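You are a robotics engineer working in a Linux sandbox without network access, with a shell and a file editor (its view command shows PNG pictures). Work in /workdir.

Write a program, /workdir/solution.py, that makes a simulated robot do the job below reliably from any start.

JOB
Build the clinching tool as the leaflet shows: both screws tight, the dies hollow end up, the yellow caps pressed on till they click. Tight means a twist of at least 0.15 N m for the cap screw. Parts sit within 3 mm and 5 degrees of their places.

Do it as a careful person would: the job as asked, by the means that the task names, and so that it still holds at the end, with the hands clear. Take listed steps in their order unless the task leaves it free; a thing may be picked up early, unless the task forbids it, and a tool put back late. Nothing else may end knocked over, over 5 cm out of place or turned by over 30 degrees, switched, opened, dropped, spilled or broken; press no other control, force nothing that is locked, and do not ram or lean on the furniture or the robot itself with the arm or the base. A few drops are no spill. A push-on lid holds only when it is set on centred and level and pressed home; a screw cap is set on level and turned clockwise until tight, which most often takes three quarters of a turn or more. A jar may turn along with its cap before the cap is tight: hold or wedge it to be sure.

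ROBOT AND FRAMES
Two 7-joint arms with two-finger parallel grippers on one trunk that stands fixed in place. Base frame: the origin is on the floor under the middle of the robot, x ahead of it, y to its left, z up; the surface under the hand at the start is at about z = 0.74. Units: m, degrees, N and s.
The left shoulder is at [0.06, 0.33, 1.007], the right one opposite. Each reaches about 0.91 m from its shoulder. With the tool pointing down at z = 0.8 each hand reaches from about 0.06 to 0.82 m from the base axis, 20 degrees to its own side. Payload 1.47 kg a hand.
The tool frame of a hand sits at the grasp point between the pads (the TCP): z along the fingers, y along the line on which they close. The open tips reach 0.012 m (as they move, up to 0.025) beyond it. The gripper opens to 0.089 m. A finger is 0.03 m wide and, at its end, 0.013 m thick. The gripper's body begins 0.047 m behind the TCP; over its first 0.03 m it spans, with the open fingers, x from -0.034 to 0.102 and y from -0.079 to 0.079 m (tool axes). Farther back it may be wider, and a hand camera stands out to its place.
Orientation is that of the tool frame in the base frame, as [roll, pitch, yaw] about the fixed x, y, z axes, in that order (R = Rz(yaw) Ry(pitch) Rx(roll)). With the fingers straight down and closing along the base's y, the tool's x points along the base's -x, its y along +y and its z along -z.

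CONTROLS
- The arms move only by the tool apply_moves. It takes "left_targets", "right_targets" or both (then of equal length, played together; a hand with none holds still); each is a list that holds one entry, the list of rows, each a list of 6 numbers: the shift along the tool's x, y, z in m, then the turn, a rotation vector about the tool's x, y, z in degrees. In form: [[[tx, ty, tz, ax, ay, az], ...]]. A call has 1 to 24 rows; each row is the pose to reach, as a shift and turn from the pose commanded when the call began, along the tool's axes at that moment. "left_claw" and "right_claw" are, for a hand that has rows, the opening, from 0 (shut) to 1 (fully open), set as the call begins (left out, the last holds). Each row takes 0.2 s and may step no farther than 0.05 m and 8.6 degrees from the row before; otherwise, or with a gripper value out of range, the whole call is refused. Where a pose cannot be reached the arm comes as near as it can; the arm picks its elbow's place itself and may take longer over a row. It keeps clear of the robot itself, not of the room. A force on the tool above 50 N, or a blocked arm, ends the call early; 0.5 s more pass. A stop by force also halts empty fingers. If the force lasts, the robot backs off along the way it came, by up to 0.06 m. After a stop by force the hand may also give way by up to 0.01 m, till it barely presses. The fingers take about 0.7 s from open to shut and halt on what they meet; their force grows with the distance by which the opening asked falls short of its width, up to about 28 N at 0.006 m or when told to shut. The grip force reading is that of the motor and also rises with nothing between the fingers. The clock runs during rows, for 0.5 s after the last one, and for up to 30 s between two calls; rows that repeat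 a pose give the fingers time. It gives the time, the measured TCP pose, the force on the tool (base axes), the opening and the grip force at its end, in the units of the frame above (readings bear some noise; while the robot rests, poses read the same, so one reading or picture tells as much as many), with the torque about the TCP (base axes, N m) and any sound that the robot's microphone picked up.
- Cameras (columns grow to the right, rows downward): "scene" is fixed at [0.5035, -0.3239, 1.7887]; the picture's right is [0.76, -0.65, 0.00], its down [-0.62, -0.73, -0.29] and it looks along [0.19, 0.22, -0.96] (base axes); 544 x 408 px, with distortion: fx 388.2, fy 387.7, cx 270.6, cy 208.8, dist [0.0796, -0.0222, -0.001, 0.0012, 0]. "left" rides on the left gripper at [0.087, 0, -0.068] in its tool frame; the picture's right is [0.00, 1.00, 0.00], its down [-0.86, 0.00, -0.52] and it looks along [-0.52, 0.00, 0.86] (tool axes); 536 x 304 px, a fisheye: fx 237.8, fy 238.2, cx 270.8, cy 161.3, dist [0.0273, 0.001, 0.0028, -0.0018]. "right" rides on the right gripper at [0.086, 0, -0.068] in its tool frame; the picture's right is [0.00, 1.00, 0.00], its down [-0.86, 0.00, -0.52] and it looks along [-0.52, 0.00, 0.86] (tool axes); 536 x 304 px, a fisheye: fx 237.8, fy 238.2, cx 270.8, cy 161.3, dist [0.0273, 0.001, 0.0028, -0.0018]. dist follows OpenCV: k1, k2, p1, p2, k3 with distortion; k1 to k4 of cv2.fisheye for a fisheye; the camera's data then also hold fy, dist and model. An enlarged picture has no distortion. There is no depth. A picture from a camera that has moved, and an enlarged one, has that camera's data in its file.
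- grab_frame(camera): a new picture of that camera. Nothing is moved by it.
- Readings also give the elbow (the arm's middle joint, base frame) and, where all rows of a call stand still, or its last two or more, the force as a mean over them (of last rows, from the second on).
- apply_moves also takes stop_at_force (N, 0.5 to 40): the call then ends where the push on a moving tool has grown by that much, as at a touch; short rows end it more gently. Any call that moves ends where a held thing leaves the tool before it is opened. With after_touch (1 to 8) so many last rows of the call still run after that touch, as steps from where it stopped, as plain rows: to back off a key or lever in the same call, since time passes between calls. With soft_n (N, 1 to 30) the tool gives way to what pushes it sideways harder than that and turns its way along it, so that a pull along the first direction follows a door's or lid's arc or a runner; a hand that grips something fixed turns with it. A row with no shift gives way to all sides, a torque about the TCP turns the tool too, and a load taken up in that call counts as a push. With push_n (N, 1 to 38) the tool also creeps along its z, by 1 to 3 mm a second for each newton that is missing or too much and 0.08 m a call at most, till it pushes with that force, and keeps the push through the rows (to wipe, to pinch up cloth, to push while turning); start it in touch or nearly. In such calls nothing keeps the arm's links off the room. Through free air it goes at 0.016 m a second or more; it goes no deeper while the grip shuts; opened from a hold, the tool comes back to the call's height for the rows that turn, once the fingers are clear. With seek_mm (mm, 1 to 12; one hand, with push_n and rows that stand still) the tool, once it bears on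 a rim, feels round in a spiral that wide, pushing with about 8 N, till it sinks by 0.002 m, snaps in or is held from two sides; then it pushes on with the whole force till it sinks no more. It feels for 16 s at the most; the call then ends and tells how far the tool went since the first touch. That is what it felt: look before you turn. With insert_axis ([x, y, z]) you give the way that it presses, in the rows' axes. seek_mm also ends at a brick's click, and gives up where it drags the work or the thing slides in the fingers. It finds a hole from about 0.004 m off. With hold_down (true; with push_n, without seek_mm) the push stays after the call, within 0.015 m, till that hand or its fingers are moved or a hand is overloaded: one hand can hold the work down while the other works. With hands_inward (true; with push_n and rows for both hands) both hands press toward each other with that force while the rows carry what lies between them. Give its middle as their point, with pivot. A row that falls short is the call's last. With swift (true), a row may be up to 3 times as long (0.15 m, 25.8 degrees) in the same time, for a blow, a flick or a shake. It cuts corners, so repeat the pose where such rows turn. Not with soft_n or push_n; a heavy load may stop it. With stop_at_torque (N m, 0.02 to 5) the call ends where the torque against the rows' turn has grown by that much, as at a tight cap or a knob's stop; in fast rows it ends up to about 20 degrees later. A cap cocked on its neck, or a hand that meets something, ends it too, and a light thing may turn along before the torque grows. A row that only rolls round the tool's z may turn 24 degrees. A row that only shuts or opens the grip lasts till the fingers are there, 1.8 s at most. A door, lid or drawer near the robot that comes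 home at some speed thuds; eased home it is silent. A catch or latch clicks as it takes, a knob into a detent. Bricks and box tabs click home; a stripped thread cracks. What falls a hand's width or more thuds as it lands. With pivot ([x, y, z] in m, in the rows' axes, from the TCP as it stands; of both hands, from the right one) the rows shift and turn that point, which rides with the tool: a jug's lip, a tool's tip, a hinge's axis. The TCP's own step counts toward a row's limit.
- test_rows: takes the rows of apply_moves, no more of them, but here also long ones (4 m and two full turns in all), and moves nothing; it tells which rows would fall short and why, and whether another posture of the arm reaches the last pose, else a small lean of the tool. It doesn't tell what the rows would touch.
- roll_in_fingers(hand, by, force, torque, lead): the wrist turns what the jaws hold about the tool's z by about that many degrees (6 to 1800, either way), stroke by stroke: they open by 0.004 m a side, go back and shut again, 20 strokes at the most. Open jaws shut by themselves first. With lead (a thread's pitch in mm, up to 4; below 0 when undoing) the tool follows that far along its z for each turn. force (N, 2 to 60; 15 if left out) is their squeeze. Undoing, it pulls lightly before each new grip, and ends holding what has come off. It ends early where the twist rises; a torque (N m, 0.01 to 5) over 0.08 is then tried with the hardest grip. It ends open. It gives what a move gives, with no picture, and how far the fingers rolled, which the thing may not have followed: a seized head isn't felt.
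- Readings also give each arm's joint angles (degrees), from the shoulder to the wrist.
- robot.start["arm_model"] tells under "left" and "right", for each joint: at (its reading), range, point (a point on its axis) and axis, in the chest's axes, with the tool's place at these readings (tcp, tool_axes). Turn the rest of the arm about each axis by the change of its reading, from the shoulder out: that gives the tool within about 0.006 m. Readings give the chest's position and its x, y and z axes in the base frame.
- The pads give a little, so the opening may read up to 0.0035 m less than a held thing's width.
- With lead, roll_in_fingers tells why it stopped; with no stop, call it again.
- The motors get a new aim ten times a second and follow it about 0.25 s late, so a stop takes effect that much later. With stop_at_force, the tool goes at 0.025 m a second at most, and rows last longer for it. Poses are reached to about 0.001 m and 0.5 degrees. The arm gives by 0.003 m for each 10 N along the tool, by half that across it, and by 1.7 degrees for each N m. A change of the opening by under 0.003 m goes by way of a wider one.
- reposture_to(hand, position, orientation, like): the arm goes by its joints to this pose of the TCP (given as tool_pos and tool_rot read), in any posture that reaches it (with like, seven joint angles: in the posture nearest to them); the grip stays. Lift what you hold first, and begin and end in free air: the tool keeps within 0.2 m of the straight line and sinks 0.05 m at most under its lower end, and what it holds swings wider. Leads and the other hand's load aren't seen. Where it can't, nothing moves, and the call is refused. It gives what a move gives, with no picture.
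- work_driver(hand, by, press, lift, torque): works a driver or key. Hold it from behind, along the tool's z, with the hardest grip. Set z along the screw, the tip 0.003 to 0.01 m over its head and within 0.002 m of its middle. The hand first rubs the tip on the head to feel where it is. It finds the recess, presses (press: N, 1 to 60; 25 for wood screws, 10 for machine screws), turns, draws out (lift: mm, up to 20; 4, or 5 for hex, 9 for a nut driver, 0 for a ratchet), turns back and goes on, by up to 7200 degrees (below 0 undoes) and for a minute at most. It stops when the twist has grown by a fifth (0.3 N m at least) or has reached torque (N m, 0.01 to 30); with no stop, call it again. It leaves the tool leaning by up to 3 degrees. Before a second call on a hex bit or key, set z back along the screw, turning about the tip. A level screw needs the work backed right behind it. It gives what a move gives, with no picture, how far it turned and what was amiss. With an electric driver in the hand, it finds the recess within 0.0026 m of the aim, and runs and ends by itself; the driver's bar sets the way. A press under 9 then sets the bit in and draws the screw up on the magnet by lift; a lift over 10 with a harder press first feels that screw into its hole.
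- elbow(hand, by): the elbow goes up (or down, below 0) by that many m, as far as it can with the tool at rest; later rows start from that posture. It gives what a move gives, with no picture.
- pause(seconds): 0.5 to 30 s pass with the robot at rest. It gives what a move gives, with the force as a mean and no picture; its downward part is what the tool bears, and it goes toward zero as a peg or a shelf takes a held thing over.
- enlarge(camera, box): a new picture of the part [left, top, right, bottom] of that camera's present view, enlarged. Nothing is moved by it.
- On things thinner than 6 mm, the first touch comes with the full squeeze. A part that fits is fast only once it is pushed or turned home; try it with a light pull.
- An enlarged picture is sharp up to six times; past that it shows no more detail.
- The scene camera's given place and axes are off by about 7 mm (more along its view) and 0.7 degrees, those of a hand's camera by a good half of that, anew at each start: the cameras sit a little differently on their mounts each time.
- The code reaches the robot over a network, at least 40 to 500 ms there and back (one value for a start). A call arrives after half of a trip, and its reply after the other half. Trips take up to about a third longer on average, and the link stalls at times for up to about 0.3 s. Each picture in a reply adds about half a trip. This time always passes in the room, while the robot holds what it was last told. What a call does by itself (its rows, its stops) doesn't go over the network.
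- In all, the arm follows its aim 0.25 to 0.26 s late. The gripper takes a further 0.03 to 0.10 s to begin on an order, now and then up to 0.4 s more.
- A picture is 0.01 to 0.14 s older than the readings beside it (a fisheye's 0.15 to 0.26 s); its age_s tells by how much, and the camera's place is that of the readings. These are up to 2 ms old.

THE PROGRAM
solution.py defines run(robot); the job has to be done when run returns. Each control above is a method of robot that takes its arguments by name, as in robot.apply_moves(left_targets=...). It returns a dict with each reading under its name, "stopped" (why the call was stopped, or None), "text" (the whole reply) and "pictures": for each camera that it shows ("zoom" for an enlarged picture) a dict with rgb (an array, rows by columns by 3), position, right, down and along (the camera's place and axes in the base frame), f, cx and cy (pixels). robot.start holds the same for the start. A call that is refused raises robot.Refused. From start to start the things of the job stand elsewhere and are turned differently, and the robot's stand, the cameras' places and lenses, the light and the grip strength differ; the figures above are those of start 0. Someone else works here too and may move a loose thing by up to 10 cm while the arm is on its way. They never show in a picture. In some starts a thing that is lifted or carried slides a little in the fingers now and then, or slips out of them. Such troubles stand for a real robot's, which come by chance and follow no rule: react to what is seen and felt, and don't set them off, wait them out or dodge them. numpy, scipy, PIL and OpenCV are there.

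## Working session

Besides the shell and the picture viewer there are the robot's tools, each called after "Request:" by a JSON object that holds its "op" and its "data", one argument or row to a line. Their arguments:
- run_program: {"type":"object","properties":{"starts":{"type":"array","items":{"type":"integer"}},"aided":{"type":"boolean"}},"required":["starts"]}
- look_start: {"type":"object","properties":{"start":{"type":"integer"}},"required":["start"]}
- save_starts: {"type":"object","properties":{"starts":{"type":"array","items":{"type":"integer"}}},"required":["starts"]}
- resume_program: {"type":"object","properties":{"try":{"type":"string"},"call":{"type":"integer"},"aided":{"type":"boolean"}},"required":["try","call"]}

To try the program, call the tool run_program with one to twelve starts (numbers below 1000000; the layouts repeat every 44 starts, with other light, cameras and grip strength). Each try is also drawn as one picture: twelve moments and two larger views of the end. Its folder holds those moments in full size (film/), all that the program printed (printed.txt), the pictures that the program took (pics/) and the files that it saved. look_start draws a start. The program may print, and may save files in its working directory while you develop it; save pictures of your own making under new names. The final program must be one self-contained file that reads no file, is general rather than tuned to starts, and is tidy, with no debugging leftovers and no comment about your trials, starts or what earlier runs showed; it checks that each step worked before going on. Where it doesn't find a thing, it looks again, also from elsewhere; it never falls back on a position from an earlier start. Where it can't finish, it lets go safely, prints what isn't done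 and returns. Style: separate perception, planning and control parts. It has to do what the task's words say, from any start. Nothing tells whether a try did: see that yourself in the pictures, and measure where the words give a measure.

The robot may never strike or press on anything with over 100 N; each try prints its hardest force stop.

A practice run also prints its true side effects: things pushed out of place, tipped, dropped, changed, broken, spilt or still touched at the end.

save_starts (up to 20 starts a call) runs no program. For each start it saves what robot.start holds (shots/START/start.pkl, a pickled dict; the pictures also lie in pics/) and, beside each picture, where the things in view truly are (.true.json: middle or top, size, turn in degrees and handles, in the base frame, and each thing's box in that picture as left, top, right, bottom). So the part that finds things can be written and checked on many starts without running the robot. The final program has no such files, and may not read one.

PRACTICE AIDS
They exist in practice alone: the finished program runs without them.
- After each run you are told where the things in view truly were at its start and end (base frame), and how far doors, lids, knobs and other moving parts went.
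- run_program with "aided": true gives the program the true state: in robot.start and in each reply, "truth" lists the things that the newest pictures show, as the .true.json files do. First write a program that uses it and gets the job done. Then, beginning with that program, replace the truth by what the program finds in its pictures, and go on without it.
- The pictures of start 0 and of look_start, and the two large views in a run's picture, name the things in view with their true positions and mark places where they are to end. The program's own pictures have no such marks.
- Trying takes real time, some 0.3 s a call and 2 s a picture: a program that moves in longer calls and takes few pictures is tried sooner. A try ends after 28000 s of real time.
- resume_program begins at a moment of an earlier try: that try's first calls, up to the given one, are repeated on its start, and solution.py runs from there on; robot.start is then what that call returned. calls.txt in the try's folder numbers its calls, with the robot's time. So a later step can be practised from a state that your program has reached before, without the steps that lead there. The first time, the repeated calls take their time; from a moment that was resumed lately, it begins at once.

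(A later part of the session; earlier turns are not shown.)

```bash
cd /workdir; cat src/h_hands.py src/i_screws.py src/j_job.py
```

```text
class Hands:
    """Picks things up and puts them down."""

    HOVER = 0.015

    def __init__(self, eyes):
        self.eyes, self.arms, self.bench = eyes, eyes.arms, eyes.bench
        self.missed = []            # poses of the tool at which a pick has failed

    def relief(self, *without):
        return Relief(self.bench.others(*without))

    def vetted(self, thing, plan):
        """The plan's move, planned again until the robot says that it reaches all of it."""
        for _ in range(8):
            move = plan()
            if not np.isfinite(move.cost):
                break
            arm, relief, place = self.arms[move.arm], self.relief(thing), move.goal @ move.grasp.tools
            self.eyes.use(arm)
            above = stand_off(move.pick, move.grasp, thing, self.relief())
            reaching = np.concatenate([arm.flight(relief, above), [move.pick]])
            load = mapped(inverse(move.grasp.tools), thing.kind.shape.cloud)
            if not arm.can_follow(reaching):
                arm.reach.refused.append(move.pick)
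            elif not arm.can_follow(reaching, arm.reach.flight(relief, move.pick, place, move.grasp.widths, load)):
                arm.reach.refused.append(place)
            else:
                return move
        raise Blocked(thing)

    def take(self, thing, plan):
        """Picks a thing up as a plan says. Returns the move. A pick that has failed twice is not planned again."""
        for _ in range(3):
            move = self.vetted(thing, plan)
            arm = self.arms[move.arm]
            try:
                if self.come_over(arm, thing, move):
                    self.grab(arm, thing, move.grasp)
                    return move
            except Lost:
                if any(rows_needed(pick, move.pick, 0.01, 10) < 1 for pick in self.missed):
                    arm.reach.refused.append(move.pick)
                self.missed.append(move.pick)
                raise
        raise Lost(thing, "does not keep its place")

    def come_over(self, arm, thing, move):
        """Brings the open hand over a thing for a last look. True if it still lies as the move expects."""
        planned, relief = Thing(thing.kind, move.pick @ inverse(move.grasp.tools)), self.relief()
        arm.fly(relief, stand_off(move.pick, move.grasp, thing, relief), gap=jaw_gap(move.grasp))
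        thing.pose = planned.pose
        if not self.bench.track(thing, [arm.look(thing.hull, 25)]):
            raise Lost(thing, "is not where it was")
        thing.pose = aligned(planned, thing.pose)
        return rows_needed(planned.pose, thing.pose, 0.005, 8) < 1

    def grab(self, arm, thing, grasp):
        pick, relief = thing.pose @ grasp.tools, self.relief()
        above = stand_off(pick, grasp, thing, relief, 0.006)
        arm.go(above, rest=1)
        arm.trim(above, 0.0012)
        if not arm.touch(pick, 5, 0.005) or rows_needed(arm.tool, pick, 0.0015, 2) < 1:
            arm.trim(pick, 0.0009)
            arm.set_gap(0)
        if not -0.004 < arm.gap - grasp.widths < 0.0015:
            arm.set_gap(jaw_gap(grasp))
            arm.go(stand_off(pick, grasp, thing, relief), stride=0.015)
            raise Lost(thing, "could not be gripped")
        slack = mapped(inverse(arm.tool), origin(pick)) * [1, 0, 1]     # the pads have centred it
        arm.load, arm.grasp, arm.grip = thing, grasp, shifted(inverse(grasp.tools), slack)
        self.lift_clear(arm)

    def lift_clear(self, arm):
        """Lifts the load slowly out of whatever is round it."""
        cloud = mapped(arm.load.pose, arm.load.kind.shape.cloud)
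        clear = shifted(arm.tool, (max(self.relief(arm.load).lift(cloud, 0.004), 0) + 0.012) * UP)
        for _ in range(3):
            if not arm.touch(shifted(arm.tool, (clear[2, 3] - arm.tool[2, 3]) * UP), 14, 0.005):
                return
            arm.ease(upward=False)
        raise Trouble(f"the {arm.load.kind.name} is caught on something")

    def bring(self, arm, goal, rise):
        """Carries the load to some way over a goal and sees there how it sits in the fingers.
        Returns the tool's pose that puts it at the goal."""
        thing = arm.load
        arm.fly(self.relief(thing), shifted(goal, (rise + self.HOVER) * UP) @ inverse(arm.grip), stride=0.035)
        for _ in range(3):
            expected = thing.pose
            self.see_load(arm)
            goal = aligned(thing, goal)
            if rows_needed(expected, thing.pose, 0.003, 3) < 1:
                break
            if angle(z_axis(expected), z_axis(thing.pose)) > 28:
                raise Trouble(f"the {thing.kind.name} has swung round in the fingers")
            arm.go(shifted(goal, (rise + self.HOVER) * UP) @ inverse(arm.grip), rest=2, stride=0.01, sweep=4)
        return self.hover(arm, goal @ inverse(arm.grip), rise)

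    def see_load(self, arm):
        fit_in_hand(arm.load, arm.look(arm.load.hull, 20), self.bench.others(arm.load))
        arm.grip = inverse(arm.tool) @ arm.load.pose

    @staticmethod
    def hover(arm, home, rise):
        arm.go(shifted(home, (rise + 0.004) * UP), rest=1, stride=0.005)
        arm.trim(shifted(home, (rise + 0.004) * UP))
        return home

    def aim_by_touch(self, arm, goal, rise):
        """Like bring, for a load whose tip bears on the rim of its seat. A camera hardly tells how far off
        the tip is, but its line of sight meets the rim's level in one point."""
        self.see_load(arm)
        thing = arm.load
        sight = origin(thing.pose) - mapped(arm.tool, CAMERA_PLACE)
        error = np.clip(goal[2, 3] + rise - thing.pose[2, 3], -0.006, 0.006)
        arm.grip = inverse(arm.tool) @ shifted(thing.pose, sight * error / min(sight[2], -0.03))
        arm.go(shifted(arm.tool, 0.005 * UP), stride=0.005)
        return self.hover(arm, shifted(arm.tool, origin(goal) - origin(thing.pose)), rise)

    def let_go(self, arm):
        """Opens the hand without a jerk and draws it back."""
        arm.ease()
        thing, arm.load = arm.load, None
        arm.set_gap(jaw_gap(arm.grasp))
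        arm.go(stand_off(arm.tool, arm.grasp, thing, self.relief()), stride=0.015, rest=2)

    def set_down(self, arm, goal):
        """Puts the load on the bench."""
        thing, home = arm.load, self.bring(arm, goal, 0.002)
        arm.touch(shifted(home, -0.01 * UP), 3)
        self.let_go(arm)
        thing.pose = rested(thing, TABLE_HEIGHT)
        thing.doubtful = not self.bench.track(thing, [arm.look(thing.hull, 25)])

    def drag(self, thing, plan):
        """Presses the shut fingertips on a thing and draws it along as a plan says."""
        move = self.vetted(thing, plan)
        arm = self.arms[move.arm]
        arm.fly(self.relief(), shifted(move.pick, 0.04 * UP), gap=0)
        if arm.touch(shifted(move.pick, -0.006 * UP), 3, 0.003):
            end = shifted(arm.tool, origin(move.goal) - origin(thing.pose))
            arm.follow([end], stride=0.003, rest=2, push_n=5 + thing.kind.weight)
            thing.pose = move.goal
        thing.doubtful = True
        arm.go(shifted(arm.tool, 0.05 * UP), stride=0.01)

    def lower(self, arm, height, force):
        """Lowers the tool to a height for as long as that force gets it on. Returns how far short it stays."""
        def press(force):
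            arm.touch(shifted(arm.tool, (height - 0.003 - arm.tool[2, 3]) * UP), force, 0.003)
            return arm.tool[2, 3] - height

        start, short = origin(arm.tool), press(4)
        for _ in range(5):
            arm.ease(upward=False)
            before, short = short, press(force)
            if short > 0.003 and np.linalg.norm((origin(arm.tool) - start)[:2]) > 0.0045:
                raise Trouble(f"the {arm.load.kind.name} keels over on the rim of its seat")
            if short < 0.001 or short > before - 0.0007:
                break
        return short

    def insert(self, arm, goal, step):
        """Puts the load in its seat and lets it go."""
        for attempt in range(3):
            home = self.bring(arm, goal, step.entry)
            fingers = mapped(home, np.concatenate(probes(arm.grasp.widths)[:2]))
            early = np.clip(self.relief(arm.load).lift(fingers, 0.002) + 0.004, 0, step.slack)
            leeway, arm.sounds = (step.entry - early) / 2, ""
            short = self.lower(arm, home[2, 3] + early, step.push)
            if short > leeway and step.roomy:
                home = self.aim_by_touch(arm, goal, step.entry)
                short = self.lower(arm, home[2, 3] + early, step.push)
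            if short > leeway and attempt >= (2 if step.roomy else 1):
                arm.feel(4, 3 * attempt)
                short = self.lower(arm, home[2, 3] + early, step.push)
            if short < leeway and (not step.clicks or self.click(arm)):
                if step.slides:
                    arm.trim(shifted(arm.tool, goal[:3, 0] * (goal[:3, 0] @ (origin(home) - origin(arm.tool)))))
                return self.let_go(arm)
            self.lift_clear(arm)
        raise Trouble(f"the {step.kind.name} does not go in")

    @staticmethod
    def click(arm):
        """Presses the load on until it clicks. If nothing is heard, a light pull tells whether it is fast."""
        for force in 20, 30:
            if "snap" not in arm.sounds:
                arm.touch(shifted(arm.tool, -0.015 * UP), force)
        return "snap" in arm.sounds or arm.touch(shifted(arm.tool, 0.006 * UP), 4)

    def put_aside(self, arm):
        """Sets the load down on a free spot, wherever the present grip allows."""
        thing, relief = arm.load, self.relief(arm.load)
        grasp = Grasps(inverse(arm.grip), arm.grasp.widths, arm.grasp.bearings, arm.grasp.levers)
        for rolls in thing.kind.stages, (0,):
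            for pose in plan_setting_down(arm.reach, self.bench, thing, grasp[None], rolls)[:6]:
                if arm.can_follow(arm.flight(relief, pose @ grasp.tools)):
                    return self.set_down(arm, pose)
        raise Trouble(f"there is no place for the {thing.kind.name}")

    def put_down_here(self, arm):
        thing = arm.load
        arm.touch(shifted(arm.tool, (TABLE_HEIGHT - 0.005 - thing.hull[:, 2].min()) * UP), 3 + thing.kind.weight, 0.004)
        self.let_go(arm)
        thing.doubtful = True


class Screwing:
    """Runs the screws down with the fingers and tightens them with the key."""

    TIGHT = 0.33        # N m; a good margin over what is asked

    def __init__(self, hands):
        self.hands, self.eyes, self.arms = hands, hands.eyes, hands.arms

    def run_down(self, screw, block_top):
        """Spins a screw in until its head bears. What is left, the key takes up."""
        width, swing_back = SCREW.holds[0].width, 120
        place = np.r_[screw.pose[:2, 3], block_top + 0.004 + fingertip(width)]

        def start(arm):
            return frame(place) @ turn("z", heading(place - arm.reach.shoulder) + swing_back) @ turn("x", 180)

        arm = min(self.arms, key=lambda arm: arm.reach.strain(start(arm), 0.04) + (arm is not self.eyes.active))
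        self.eyes.use(arm)
        above = shifted(start(arm), 0.02 * UP)
        if not arm.can_follow(arm.flight(self.hands.relief(), above)):
            return
        arm.fly(self.hands.relief(), above, gap=width + 0.008)
        arm.trim(above, 0.0012)
        if arm.touch(start(arm), 5, 0.004):
            raise Trouble("the fingers do not get round the screw's head")
        turned = 0
        for _ in range(11):
            arm.trim(start(arm), 0.0008)
            arm.set_gap(0)
            if abs(arm.gap - width) > 0.004:
                break
            stopped = arm.roll(2 * swing_back, THREAD_PITCH, stop_at_torque=0.1)
            stroke = (heading(start(arm)[:3, 0]) - heading(arm.tool[:3, 0]) + 20) % 360 - 20
            turned += stroke
            arm.set_gap(width + 0.008)
            if stopped and turned > 0.7 * 360 * THREAD_DEPTH / THREAD_PITCH:
                break
            arm.roll(-stroke, THREAD_PITCH)
        arm.set_gap(width + 0.008)
        arm.go(shifted(arm.tool, 0.04 * UP), stride=0.015, rest=2)
        sunk = min(turned / 360 * THREAD_PITCH, screw.pose[2, 3] + SCREW.holds[0].bottom - block_top)
        screw.pose = shifted(screw.pose, -sunk * UP)
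        seen = self.eyes.bench.find_on_seat(SCREW, screw.pose, [arm.look(screw.hull, 20)], screw)
        if seen:
            screw.pose = shifted(screw.pose, (seen.pose[2, 3] - screw.pose[2, 3]) * UP)

    def stroke(self, arm, screw):
        """Sets the key on a screw and turns it. Returns the twist that the screw bore at the end."""
        key, head = arm.load, mapped(screw.pose, SCREW_LENGTH * UP)
        grasp = Grasps(inverse(arm.grip), arm.grasp.widths, arm.grasp.bearings, arm.grasp.levers)
        poses, costs = stroke_costs(arm.reach, self.hands.relief(key), grasp[None], head)
        _, first, length = np.unravel_index(costs.argmin(), costs.shape)
        if not np.isfinite(costs.min()):
            raise Trouble("the key cannot be turned in this grip")
        home = self.hands.bring(arm, poses[first], 0)
        met = arm.touch(shifted(home, -0.014 * UP), 3, 0.001)
        left, stopped = length * STROKE_STEP if met else 0, None
        while left > 0 and not stopped:
            stopped = arm.screw(min(left, 80), 4, origin(key.pose), rest=2, push_n=6, stop_at_torque=0.12)
            left -= 80
        for _ in range(14 if stopped else 0):
            if arm.twist(head) > self.TIGHT:
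                break
            arm.screw(2, 1, origin(key.pose), rest=3)
        torque, tip = arm.twist(head), key.pose[2, 3]
        arm.screw(-12 * max(torque, 0) - 1, 3, origin(key.pose), rest=2)
        arm.touch(shifted(arm.tool, self.hands.HOVER * UP), 14, 0.003)
        return torque if tip < head[2] + 0.001 else 0.0

    def tighten(self, arm, screw):
        """Returns the twist that was reached."""
        for _ in range(24):
            if (twist := self.stroke(arm, screw)) > self.TIGHT:
                return twist
        raise Trouble("a screw does not come tight")


MISHAPS = Trouble, ValueError, IndexError, cv2.error      # a picture that makes no sense can upset the numerics


class Job:
    """The leaflet's steps in their order, each checked before the next."""

    def __init__(self, robot):
        readings = dict(robot.start)
        self.arms = [Arm(robot, side, readings) for side in ("left", "right")]
        self.reaches = [arm.reach for arm in self.arms]
        self.eyes = Eyes(self.arms)
        self.bench = self.hands = self.screwing = None
        self.key_seat = None
        self.tight = {}             # the twist that each tightened screw has borne
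        self.tasks = [("look over the bench", self.take_stock), ("find all the parts", self.find_parts)]
        for step in STEPS:
            self.tasks += [(f"fit {step.kind.name} {n + 1} of {len(step.xs)}", partial(self.fit, step, x))
                           for n, x in enumerate(step.xs)]
            if step.kind is SCREW:
                self.tasks += [("run the screws down", self.run_screws_down),
                               ("tighten the screws", self.tighten_screws),
                               ("put the key back", self.return_key)]
        self.tasks.append(("check the finished tool", self.check))

    def do(self):
        while self.tasks:
            name, task = self.tasks[0]
            for tries_left in range(11, -1, -1):
                try:
                    task()
                    break
                except MISHAPS as trouble:
                    print(f"Trying to {name}: {trouble}.")
                    self.recover(trouble)
                    if not tries_left:
                        raise
            self.tasks.pop(0)
            for reach in self.reaches:
                reach.refused.clear()

    def recover(self, trouble):
        """Empties the hands and notes what a mishap has changed."""
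        if isinstance(trouble, Lost):
            self.eyes.forget(trouble.thing)
        elif self.bench and self.eyes.active:
            for thing in self.bench.things:
                thing.doubtful |= thing.loose and np.linalg.norm(thing.centre - origin(self.eyes.active.tool)) < 0.12
        for arm in self.arms:
            if arm.load:
                self.empty(arm)
        if not isinstance(trouble, Lost):
            self.withdraw()

    def empty(self, arm):
        ways = [self.holster] if arm.load.kind is KEY else []
        for way in self.hands.lift_clear, *ways, self.hands.put_aside, self.hands.put_down_here:
            try:
                if arm.load:
                    way(arm)
            except Lost as loss:
                self.eyes.forget(loss.thing)
            except MISHAPS as trouble:
                print(f"Putting a thing down: {trouble}.")

    def withdraw(self):
        """Takes the hands clear of the bench."""
        for arm in self.arms * 2:
            try:
                self.eyes.park(arm)
            except Trouble as trouble:
                print(f"Withdrawing: {trouble}.")

    def take_stock(self):
        self.eyes.take_stock()
        self.bench, self.hands = self.eyes.bench, Hands(self.eyes)
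        self.screwing = Screwing(self.hands)

    def find_parts(self):
        holder, key = self.eyes.find(HOLDER)[0], self.bench.all(KEY)[0]
        self.bench.track(holder, self.eyes.views_round(holder.hull, 0.22, 3))
        self.key_seat = frame(mapped(holder.pose, KEY_RETURN.height * UP)) @ turn("z", heading(key.pose[:3, 0]))

    def seat(self, step, x):
        """Screws and dies go by the block as it was seen to lie, all else by the base."""
        base = self.eyes.base.pose
        if step.kind in (SCREW, DIE):
            base = frame(np.r_[self.bench.all(BLOCK)[0].pose[:2, 3], base[2, 3]], axes(base))
        return base @ frame((x, 0, step.height))

    def take(self, thing, seat=None, slack=0.0):
        """Picks a thing up for its next move. If no hand can, makes room for one and returns nothing."""
        try:
            return self.hands.take(thing, partial(plan_move, self.reaches, self.bench, thing, seat, slack))
        except Blocked:
            for reach in self.reaches:
                reach.refused.clear()
        obstacle = thing if seat is None else find_obstacle(self.reaches, self.bench, thing, seat, slack)
        if obstacle is not thing:
            return self.move_away(obstacle)
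        try:
            return self.hands.drag(thing, partial(plan_drag, self.reaches, self.bench, thing))
        except Blocked:
            thing.doubtful = True
            raise

    def move_away(self, thing):
        if move := self.take(thing):
            self.hands.set_down(self.arms[move.arm], move.goal)

    def in_the_way(self, kind):
        """The loose things that lie over the seats, but for the kind that is to be fitted next."""
        for thing in self.bench.things:
            cloud = mapped(inverse(self.eyes.base.pose) @ thing.pose, thing.kind.shape.cloud)
            over = np.all(abs(cloud[:, :2]) < PLATE_SLAB.half[:2] + 0.008, 1) & (cloud[:, 2] > BASE_TOP - 0.003)
            if thing.loose and thing.kind is not kind and over.any():
                yield thing

    def fetch(self, kind, seat, slack):
        """Takes up a part in a grip in which it can be put in a seat, if need be by way of other grips."""
        for _ in range(8):
            parts = [thing for thing in self.eyes.find(kind) if thing.loose]
            nearest = min(parts, key=lambda part: np.linalg.norm(part.centre - origin(seat)))
            if stray := next(self.in_the_way(kind), None):
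                self.move_away(stray)
            elif move := self.take(nearest, seat, slack):
                if move.seated:
                    return self.arms[move.arm], move.goal
                self.hands.set_down(self.arms[move.arm], move.goal)
        raise Trouble(f"no good grip on the {kind.name} was found")

    @staticmethod
    def is_home(seen, seat):
        off = mapped(inverse(seat), origin(seen.pose))
        return np.hypot(*off[:2]) < 0.0012 and -0.006 < off[2] < 0.002 and tilt(seen.pose) < 3

    def fit(self, step, x):
        kind, seat = step.kind, self.seat(step, x)
        self.bench.vacancy = Thing(kind, seat)
        fallen_in = [thing for thing in self.eyes.find(kind) if thing.loose and self.is_home(thing, seat)]
        part = fallen_in[0] if fallen_in else self.put_in(step, seat)
        part.pose, part.fitted = frame(np.r_[part.pose[:2, 3], seat[2, 3]], axes(seat)), True
        self.bench.vacancy = None

    def put_in(self, step, seat):
        """Puts a part in a seat and sees that it is home."""
        arm, goal = self.fetch(step.kind, seat, step.slack)
        part = arm.load
        self.hands.insert(arm, goal, step)
        seen = self.bench.find_on_seat(step.kind, seat, [arm.look(part.hull, 20)], part)
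        if not seen or not self.is_home(seen, seat):
            views = self.eyes.views_round(ring(part.centre, step.kind.shape.radius + 0.01), 0.2, 3)
            seen = self.bench.find_on_seat(step.kind, seat, views, part)
        if not seen:
            raise Lost(part, "is not in its seat")
        part.pose = seen.pose
        if not self.is_home(seen, seat):
            raise Trouble(f"the {step.kind.name} is not home")
        return part

    def run_screws_down(self):
        for screw in self.bench.all(SCREW):
            self.screwing.run_down(screw, self.eyes.base.pose[2, 3] + BLOCK_TOP)

    def tighten_screws(self):
        self.return_key()       # only from there can it be taken by its handle
        key, screws = self.eyes.find(KEY)[0], [screw for screw in self.bench.all(SCREW) if screw not in self.tight]
        heads = [mapped(screw.pose, SCREW_LENGTH * UP) for screw in screws]
        move = self.hands.take(key, partial(plan_key, self.reaches, self.bench, key, heads))
        self.key_seat = aligned_twin(key, self.key_seat)
        for screw in screws:
            self.tight[screw] = self.screwing.tighten(self.arms[move.arm], screw)

    def holster(self, arm):
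        key = arm.load
        self.hands.insert(arm, self.key_seat, KEY_RETURN)
        key.pose = self.key_seat
        key.doubtful = not self.bench.track(key, [arm.look(key.hull)])

    def return_key(self):
        """Makes sure that the key stands in its holder."""
        for _ in range(4):
            for arm in self.arms:
                if arm.load:
                    self.holster(arm)
            key = self.eyes.find(KEY)[0]
            if rows_needed(key.pose, aligned_twin(key, self.key_seat), 0.008, 20) < 1:
                return
            _, self.key_seat = self.fetch(KEY, self.key_seat, KEY_RETURN.slack)
        raise Trouble("the key does not stay in its holder")

    def check(self):
        """A last look at the parts that close the tool. They hold all the others in."""
        views = self.eyes.views_round(self.eyes.base.hull + 0.06 * UP, 0.27, 3)
        for thing in self.bench.all(PLATE) + self.bench.all(CAP):
            seen = self.bench.find_on_seat(thing.kind, thing.pose, views, thing)
            if not seen or rows_needed(seen.pose, thing.pose, 0.003, 5) > 1:
                raise Trouble(f"a {thing.kind.name} is not clearly in its place")


def run(robot):
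    job = Job(robot)
    try:
        job.do()
        print(f"The clinching tool is built, with both screws at {min(job.tight.values()):.2f} N m or more.")
    except (*MISHAPS, Missing) as trouble:
        print(f"Stopped: {trouble}. Not done: {', '.join(name for name, _ in job.tasks)}.")
    finally:
        job.withdraw()
```

```bash
cd /workdir; cat src/f_arm.py; cut -c1-200 runs/036_start62/trace.txt | tail -40
```

```text
# ======================================================================================
# Control
# ======================================================================================

class Trouble(Exception):
    """Something did not work out. The step may be tried again."""


class Missing(Exception):
    """A thing that the job needs is nowhere to be seen."""


class Blocked(Trouble):
    def __init__(self, thing):
        super().__init__(f"no hand can get at the {thing.kind.name}")


class Lost(Trouble):
    """A thing is no longer where it was known to be."""

    def __init__(self, thing, how):
        super().__init__(f"the {thing.kind.name} {how}")
        self.thing = thing


class Arm:
    """One arm. Every move is given from the measured pose, so that errors don't add up."""

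    def __init__(self, robot, side, readings):
        self.robot, self.side, self.readings = robot, side, readings
        self.outward = 1 if side == "left" else -1
        self.reach = Reach(np.add(readings["chest position"], readings["arm_model"][side]["point"][0]))
        self.camera, self.lens = Camera(), readings["pictures"][side]
        self.eye = frame(CAMERA_PLACE, axes(self.tool).T @ camera_axes(self.lens))
        self.load = None            # the thing held
        self.grip = None            # its pose in the tool's axes
        self.grasp = None
        self.sounds = ""

    @property
    def tool(self):
        turned = Rotation.from_euler("xyz", self.readings[self.side + "_tool_rot"], degrees=True)
        return frame(self.readings[self.side + "_tool_pos"], turned.as_matrix())

    @property
    def gap(self):
        return self.readings[self.side + "_finger_gap"]

    @property
    def force(self):
        return np.array(self.readings.get(self.side + "_mean force", self.readings[self.side + "_wrist_force"]))

    @property
    def torque(self):
        return np.array(self.readings[self.side + "_ft_torque"])

    def twist(self, point):
        """The torque on the tool about the vertical through a point."""
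        return self.torque[2] + np.cross(origin(self.tool) - point, self.force)[2]

    def _act(self, control, **arguments):
        """Runs a control that moves the arm. Returns why it was stopped, if it was."""
        try:
            reply = getattr(self.robot, control)(**arguments)
        except self.robot.Refused as refusal:
            raise Trouble(f"the robot refused a move ({refusal})") from None
        self.readings.clear()
        self.readings.update(reply)
        self.sounds += str(reply.get("heard", ""))
        if self.load:
            self.load.pose = self.tool @ self.grip
            if "left the tool" in (reply["stopped"] or "") or self.gap < self.grasp.widths - 0.0055:
                thing, self.load = self.load, None
                raise Lost(thing, "has slipped out of the fingers")
        return reply["stopped"]

    def _play(self, rows, gap=None, **options):
        if gap is not None:
            options[self.side + "_claw"] = float(min(gap / FULL_GAP, 1))
        return self._act("apply_moves", **{self.side + "_targets": [np.round(rows, 6).tolist()]}, **options)

    @staticmethod
    def _rows(start, poses):
        steps = inverse(start) @ np.array(poses)
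        return np.c_[origin(steps), rotation_vector(axes(steps))]

    def follow(self, poses, stride=0.048, sweep=8.4, rest=0, **options):
        """Goes through poses in straight lines, then rests for some rows. Returns why it was stopped, if it was."""
        path = [self.tool]
        for pose in poses:
            count = max(1, int(np.ceil(rows_needed(path[-1], pose, stride, sweep))))
            rows = np.outer(np.arange(1, count + 1) / count, self._rows(path[-1], [pose]))
            path += list(path[-1] @ frame(rows[:, :3], rotation(rows[:, 3:])))
        path += path[-1:] * rest
        for first in range(0, len(path) - 1, 21):
            stopped = self._play(self._rows(path[first], path[first + 1:first + 22]), **options)
            if stopped:
                return stopped
        return None

    def go(self, *poses, **options):
        """Goes through free air."""
        stopped = self.follow(poses, **options)
        if stopped:
            raise Trouble(f"the {self.side} arm was stopped ({stopped})")
        if rows_needed(self.tool, poses[-1], 0.009, 2.5) > 1:
            if np.linalg.norm(self.force) < 8:
                self.reach.refused.append(poses[-1])
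            raise Trouble(f"the {self.side} arm fell short")

    def flight(self, relief, target):
        if self.load:
            load = mapped(self.grip, self.load.kind.shape.cloud)
            return self.reach.flight(relief, self.tool, target, self.grasp.widths, load)
        return self.reach.flight(relief, self.tool, target, FULL_GAP, probes(0)[0])     # whether open or shut

    def fly(self, relief, target, gap=None, **options):
        """Goes up, across and down, with a pause in each corner. The jaws open only once they are up."""
        path = self.flight(relief, target)
        if gap and gap > self.gap + 0.004 and path[0, 2, 3] > self.tool[2, 3] + 0.005:
            self.go(path[0])
        self.go(path[0], path[0], *path[:-1], path[-2], *path[-2:], rest=2, gap=gap, **options)
        if not self.load and np.linalg.norm(self.force) > 5:
            raise Trouble(f"the {self.side} hand met something")

    def trim(self, target, tolerance=0.0006):
        """Takes out what friction in the joints leaves of the way."""
        for _ in range(4):
            error = self._rows(self.tool, [target])
            miss = origin(target) - origin(self.tool)
            if np.linalg.norm(miss * [1, 1, 0.5]) < tolerance and np.linalg.norm(error[0, 3:]) < 0.5:
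                break
            self._play(np.repeat(0.75 * error, 2, 0))

    def touch(self, target, force, stride=0.002):
        """Goes slowly toward a pose until something pushes back. True if something did."""
        return bool(self.follow([target], stride, rest=2, stop_at_force=force))

    def feel(self, force, millimetres):
        """Presses straight down and feels round for the hole that the load bears beside."""
        self._play(np.zeros((3, 6)), push_n=force, seek_mm=millimetres, insert_axis=(-self.tool[2, :3]).tolist())

    def ease(self, upward=True):
        """Gives way to the force on the tool and to the torque about the vertical."""
        twist = np.r_[self.force * [0.00015, 0.00015, 0.0003 * upward], 0, 0, 1.7 * self.torque[2]]
        self.follow([twisted(self.tool, twist, origin(self.tool))], rest=2)

    def screw(self, degrees, step, point, lead=0.0, rest=0, **options):
        """Turns the tool clockwise about the vertical through a point, and lowers it like a screw."""
        count, down = int(np.ceil(abs(degrees) / step)), -self.tool[2, :3]
        shares = np.minimum(np.arange(1, count + rest + 1) / count, 1)
        rows = np.outer(shares, np.r_[down * lead * degrees / 360, down * degrees])
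        return self._play(rows, pivot=mapped(inverse(self.tool), point).tolist(), **options)

    def roll(self, degrees, lead=0.0, **options):
        """Turns the tool about its own z, and advances it like a screw."""
        count = int(np.ceil(abs(degrees) / 23))
        rows = np.outer(np.arange(1, count + 1) / count, [0, 0, lead * degrees / 360, 0, 0, degrees])
        return self._play(rows, **options)

    def set_gap(self, gap):
        self._play(np.zeros((3, 6)), gap)

    def can_follow(self, *paths):
        """Whether the arm would get to all the poses of some paths, taken in turn."""
        poses = np.concatenate([path[np.unique(np.linspace(len(path) - 1, 0, 24 // len(paths)).round().astype(int))]
                                for path in paths])
        rows = self._rows(self.tool, poses)
        for before, after in zip(rows[:, 3:], rows[1:, 3:]):
            if np.linalg.norm(after - before) > 180:        # the turn has passed half a circle
                after -= 360 * unit(after)
        try:
            reply = self.robot.test_rows(**{self.side + "_targets": [rows.tolist()]})
        except self.robot.Refused:
            return False
        return self.side + " hand would fall short" not in reply

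    def reposture(self, tool):
        """Goes by its joints to a pose high over the bench, and there has its elbow up and its wrist unwound."""
        azimuth = heading(origin(tool) - self.reach.shoulder)
        self._act("reposture_to", hand=self.side, position=origin(tool).tolist(),
                  orientation=Rotation.from_matrix(axes(tool)).as_euler("xyz", degrees=True).tolist(),
                  like=[float(-self.outward * azimuth), -15, 0, 115, 0, 80, 0])

    def back_out(self, height):
        """From the end of its reach or of a joint, works its way up while it turns the hand upright."""
        for _ in range(12):
            if self.tool[2, 3] > height:
                return
            upright = swing(z_axis(self.tool), -UP)
            inward = 0.008 * unit((self.reach.shoulder - origin(self.tool)) * [1, 1, 0])
            twist = np.r_[inward + 0.04 * UP, unit(upright) * min(np.linalg.norm(upright), 8)]
            self.follow([twisted(self.tool, twist, origin(self.tool))])
        raise Trouble(f"the {self.side} arm is stuck")

    def raise_elbow(self):
        aside = unit(np.cross(UP, origin(self.tool) - self.reach.shoulder))
        if abs((self.readings[self.side + "_elbow"] - self.reach.shoulder) @ aside) > 0.07:
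            self._act("elbow", hand=self.side, by=0.2)

    def look(self, points=None, margin=10):
        """An enlarged picture of what is round some points, or of nearly all that the camera sees."""
        size, middle = np.array(self.lens["rgb"].shape[1::-1]), np.array([self.lens["cx"], self.lens["cy"]])
        half = np.array([200, size[1] / 2])
        if points is not None:
            seen = mapped(inverse(self.tool @ self.eye), points)
            pixels = middle + unit(seen[:, :2]) * self.lens["f"] * np.radians(angle(seen, UP))[:, None]
            middle = (pixels.min(0) + pixels.max(0)) / 2
            half = np.minimum(half, max(np.ptp(pixels, axis=0).max() / 2 + margin, 80))
        middle = np.clip(middle, half, size - half)
        box = np.r_[middle - half, middle + half].round().astype(int).tolist()
        return View(self.robot.enlarge(camera=self.side, box=box)["pictures"]["zoom"], self.camera, self.tool, self.gap)


 754  1376 discover die none 
 776  1409 find_on_seat die none 
 776  1409 discover die none [5.4s]
 776  1409 unexplained 5 views (0.49,-0.29) (0.46,-0.14) (0.52,-0.15) 
 792  1442 find_on_seat die none 
 792  1442 discover die none [3.2s]
 807  1470 find_on_seat die none 
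 807  1470 discover die none 
 822  1497 find_on_seat die none 
 822  1497 discover die none [5.1s]
 883  1588 find_on_seat die none 
 883  1588 discover die none [12.5s]
 896  1620 discover spring [ 0.2823 -0.0282  0.762 ] T0 q0.73 
 910  1641 discover spring [ 0.3998 -0.2466  0.7607] T0 q0.76 
 926  1665 discover pillar [0.4314 0.3803 0.7921] T1 q0.63 [3.5s]
 941  1692 discover pillar [0.364  0.3004 0.792 ] T0 q0.60 [3.4s]
 958  1724 discover yellow cap [ 0.2834 -0.2489  0.7497] T0 q0.76 
 976  1755 discover yellow cap [ 0.5903 -0.189   0.7497] T0 q0.89 
 989  1779 discover hex key [ 0.3905 -0.3815  0.8094] T0 q0.81 
1001  1804 discover punch plate [ 0.4632 -0.1723  0.761 ] T111 q0.67 [5.1s]
1001  1804 unexplained 18 views (0.52,0.18) (0.54,-0.29) (0.51,-0.25) (0.51,-0.36) 
1014  1828 find_on_seat die none 
1014  1828 discover die none [4.9s]
1029  1857 find_on_seat die none 
1029  1857 discover die none [3.4s]
1044  1884 find_on_seat die none 
1044  1884 discover die none 
1058  1909 find_on_seat die none 
1058  1909 discover die none [5.6s]
1083  1956 find_on_seat die none 
1083  1956 discover die none [5.9s]
1083  1956 unexplained 5 views (0.48,-0.33) (0.51,0.21) (0.96,0.34) (0.96,0.25) 
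1100  1991 find_on_seat die none 
1100  1991 discover die none [4.4s]
1115  2016 find_on_seat die none 
1115  2016 discover die none [5.1s]
1131  2046 find_on_seat die none 
1131  2046 discover die none 
1143  2057 find_on_seat die none 
1143  2057 discover die none 
```

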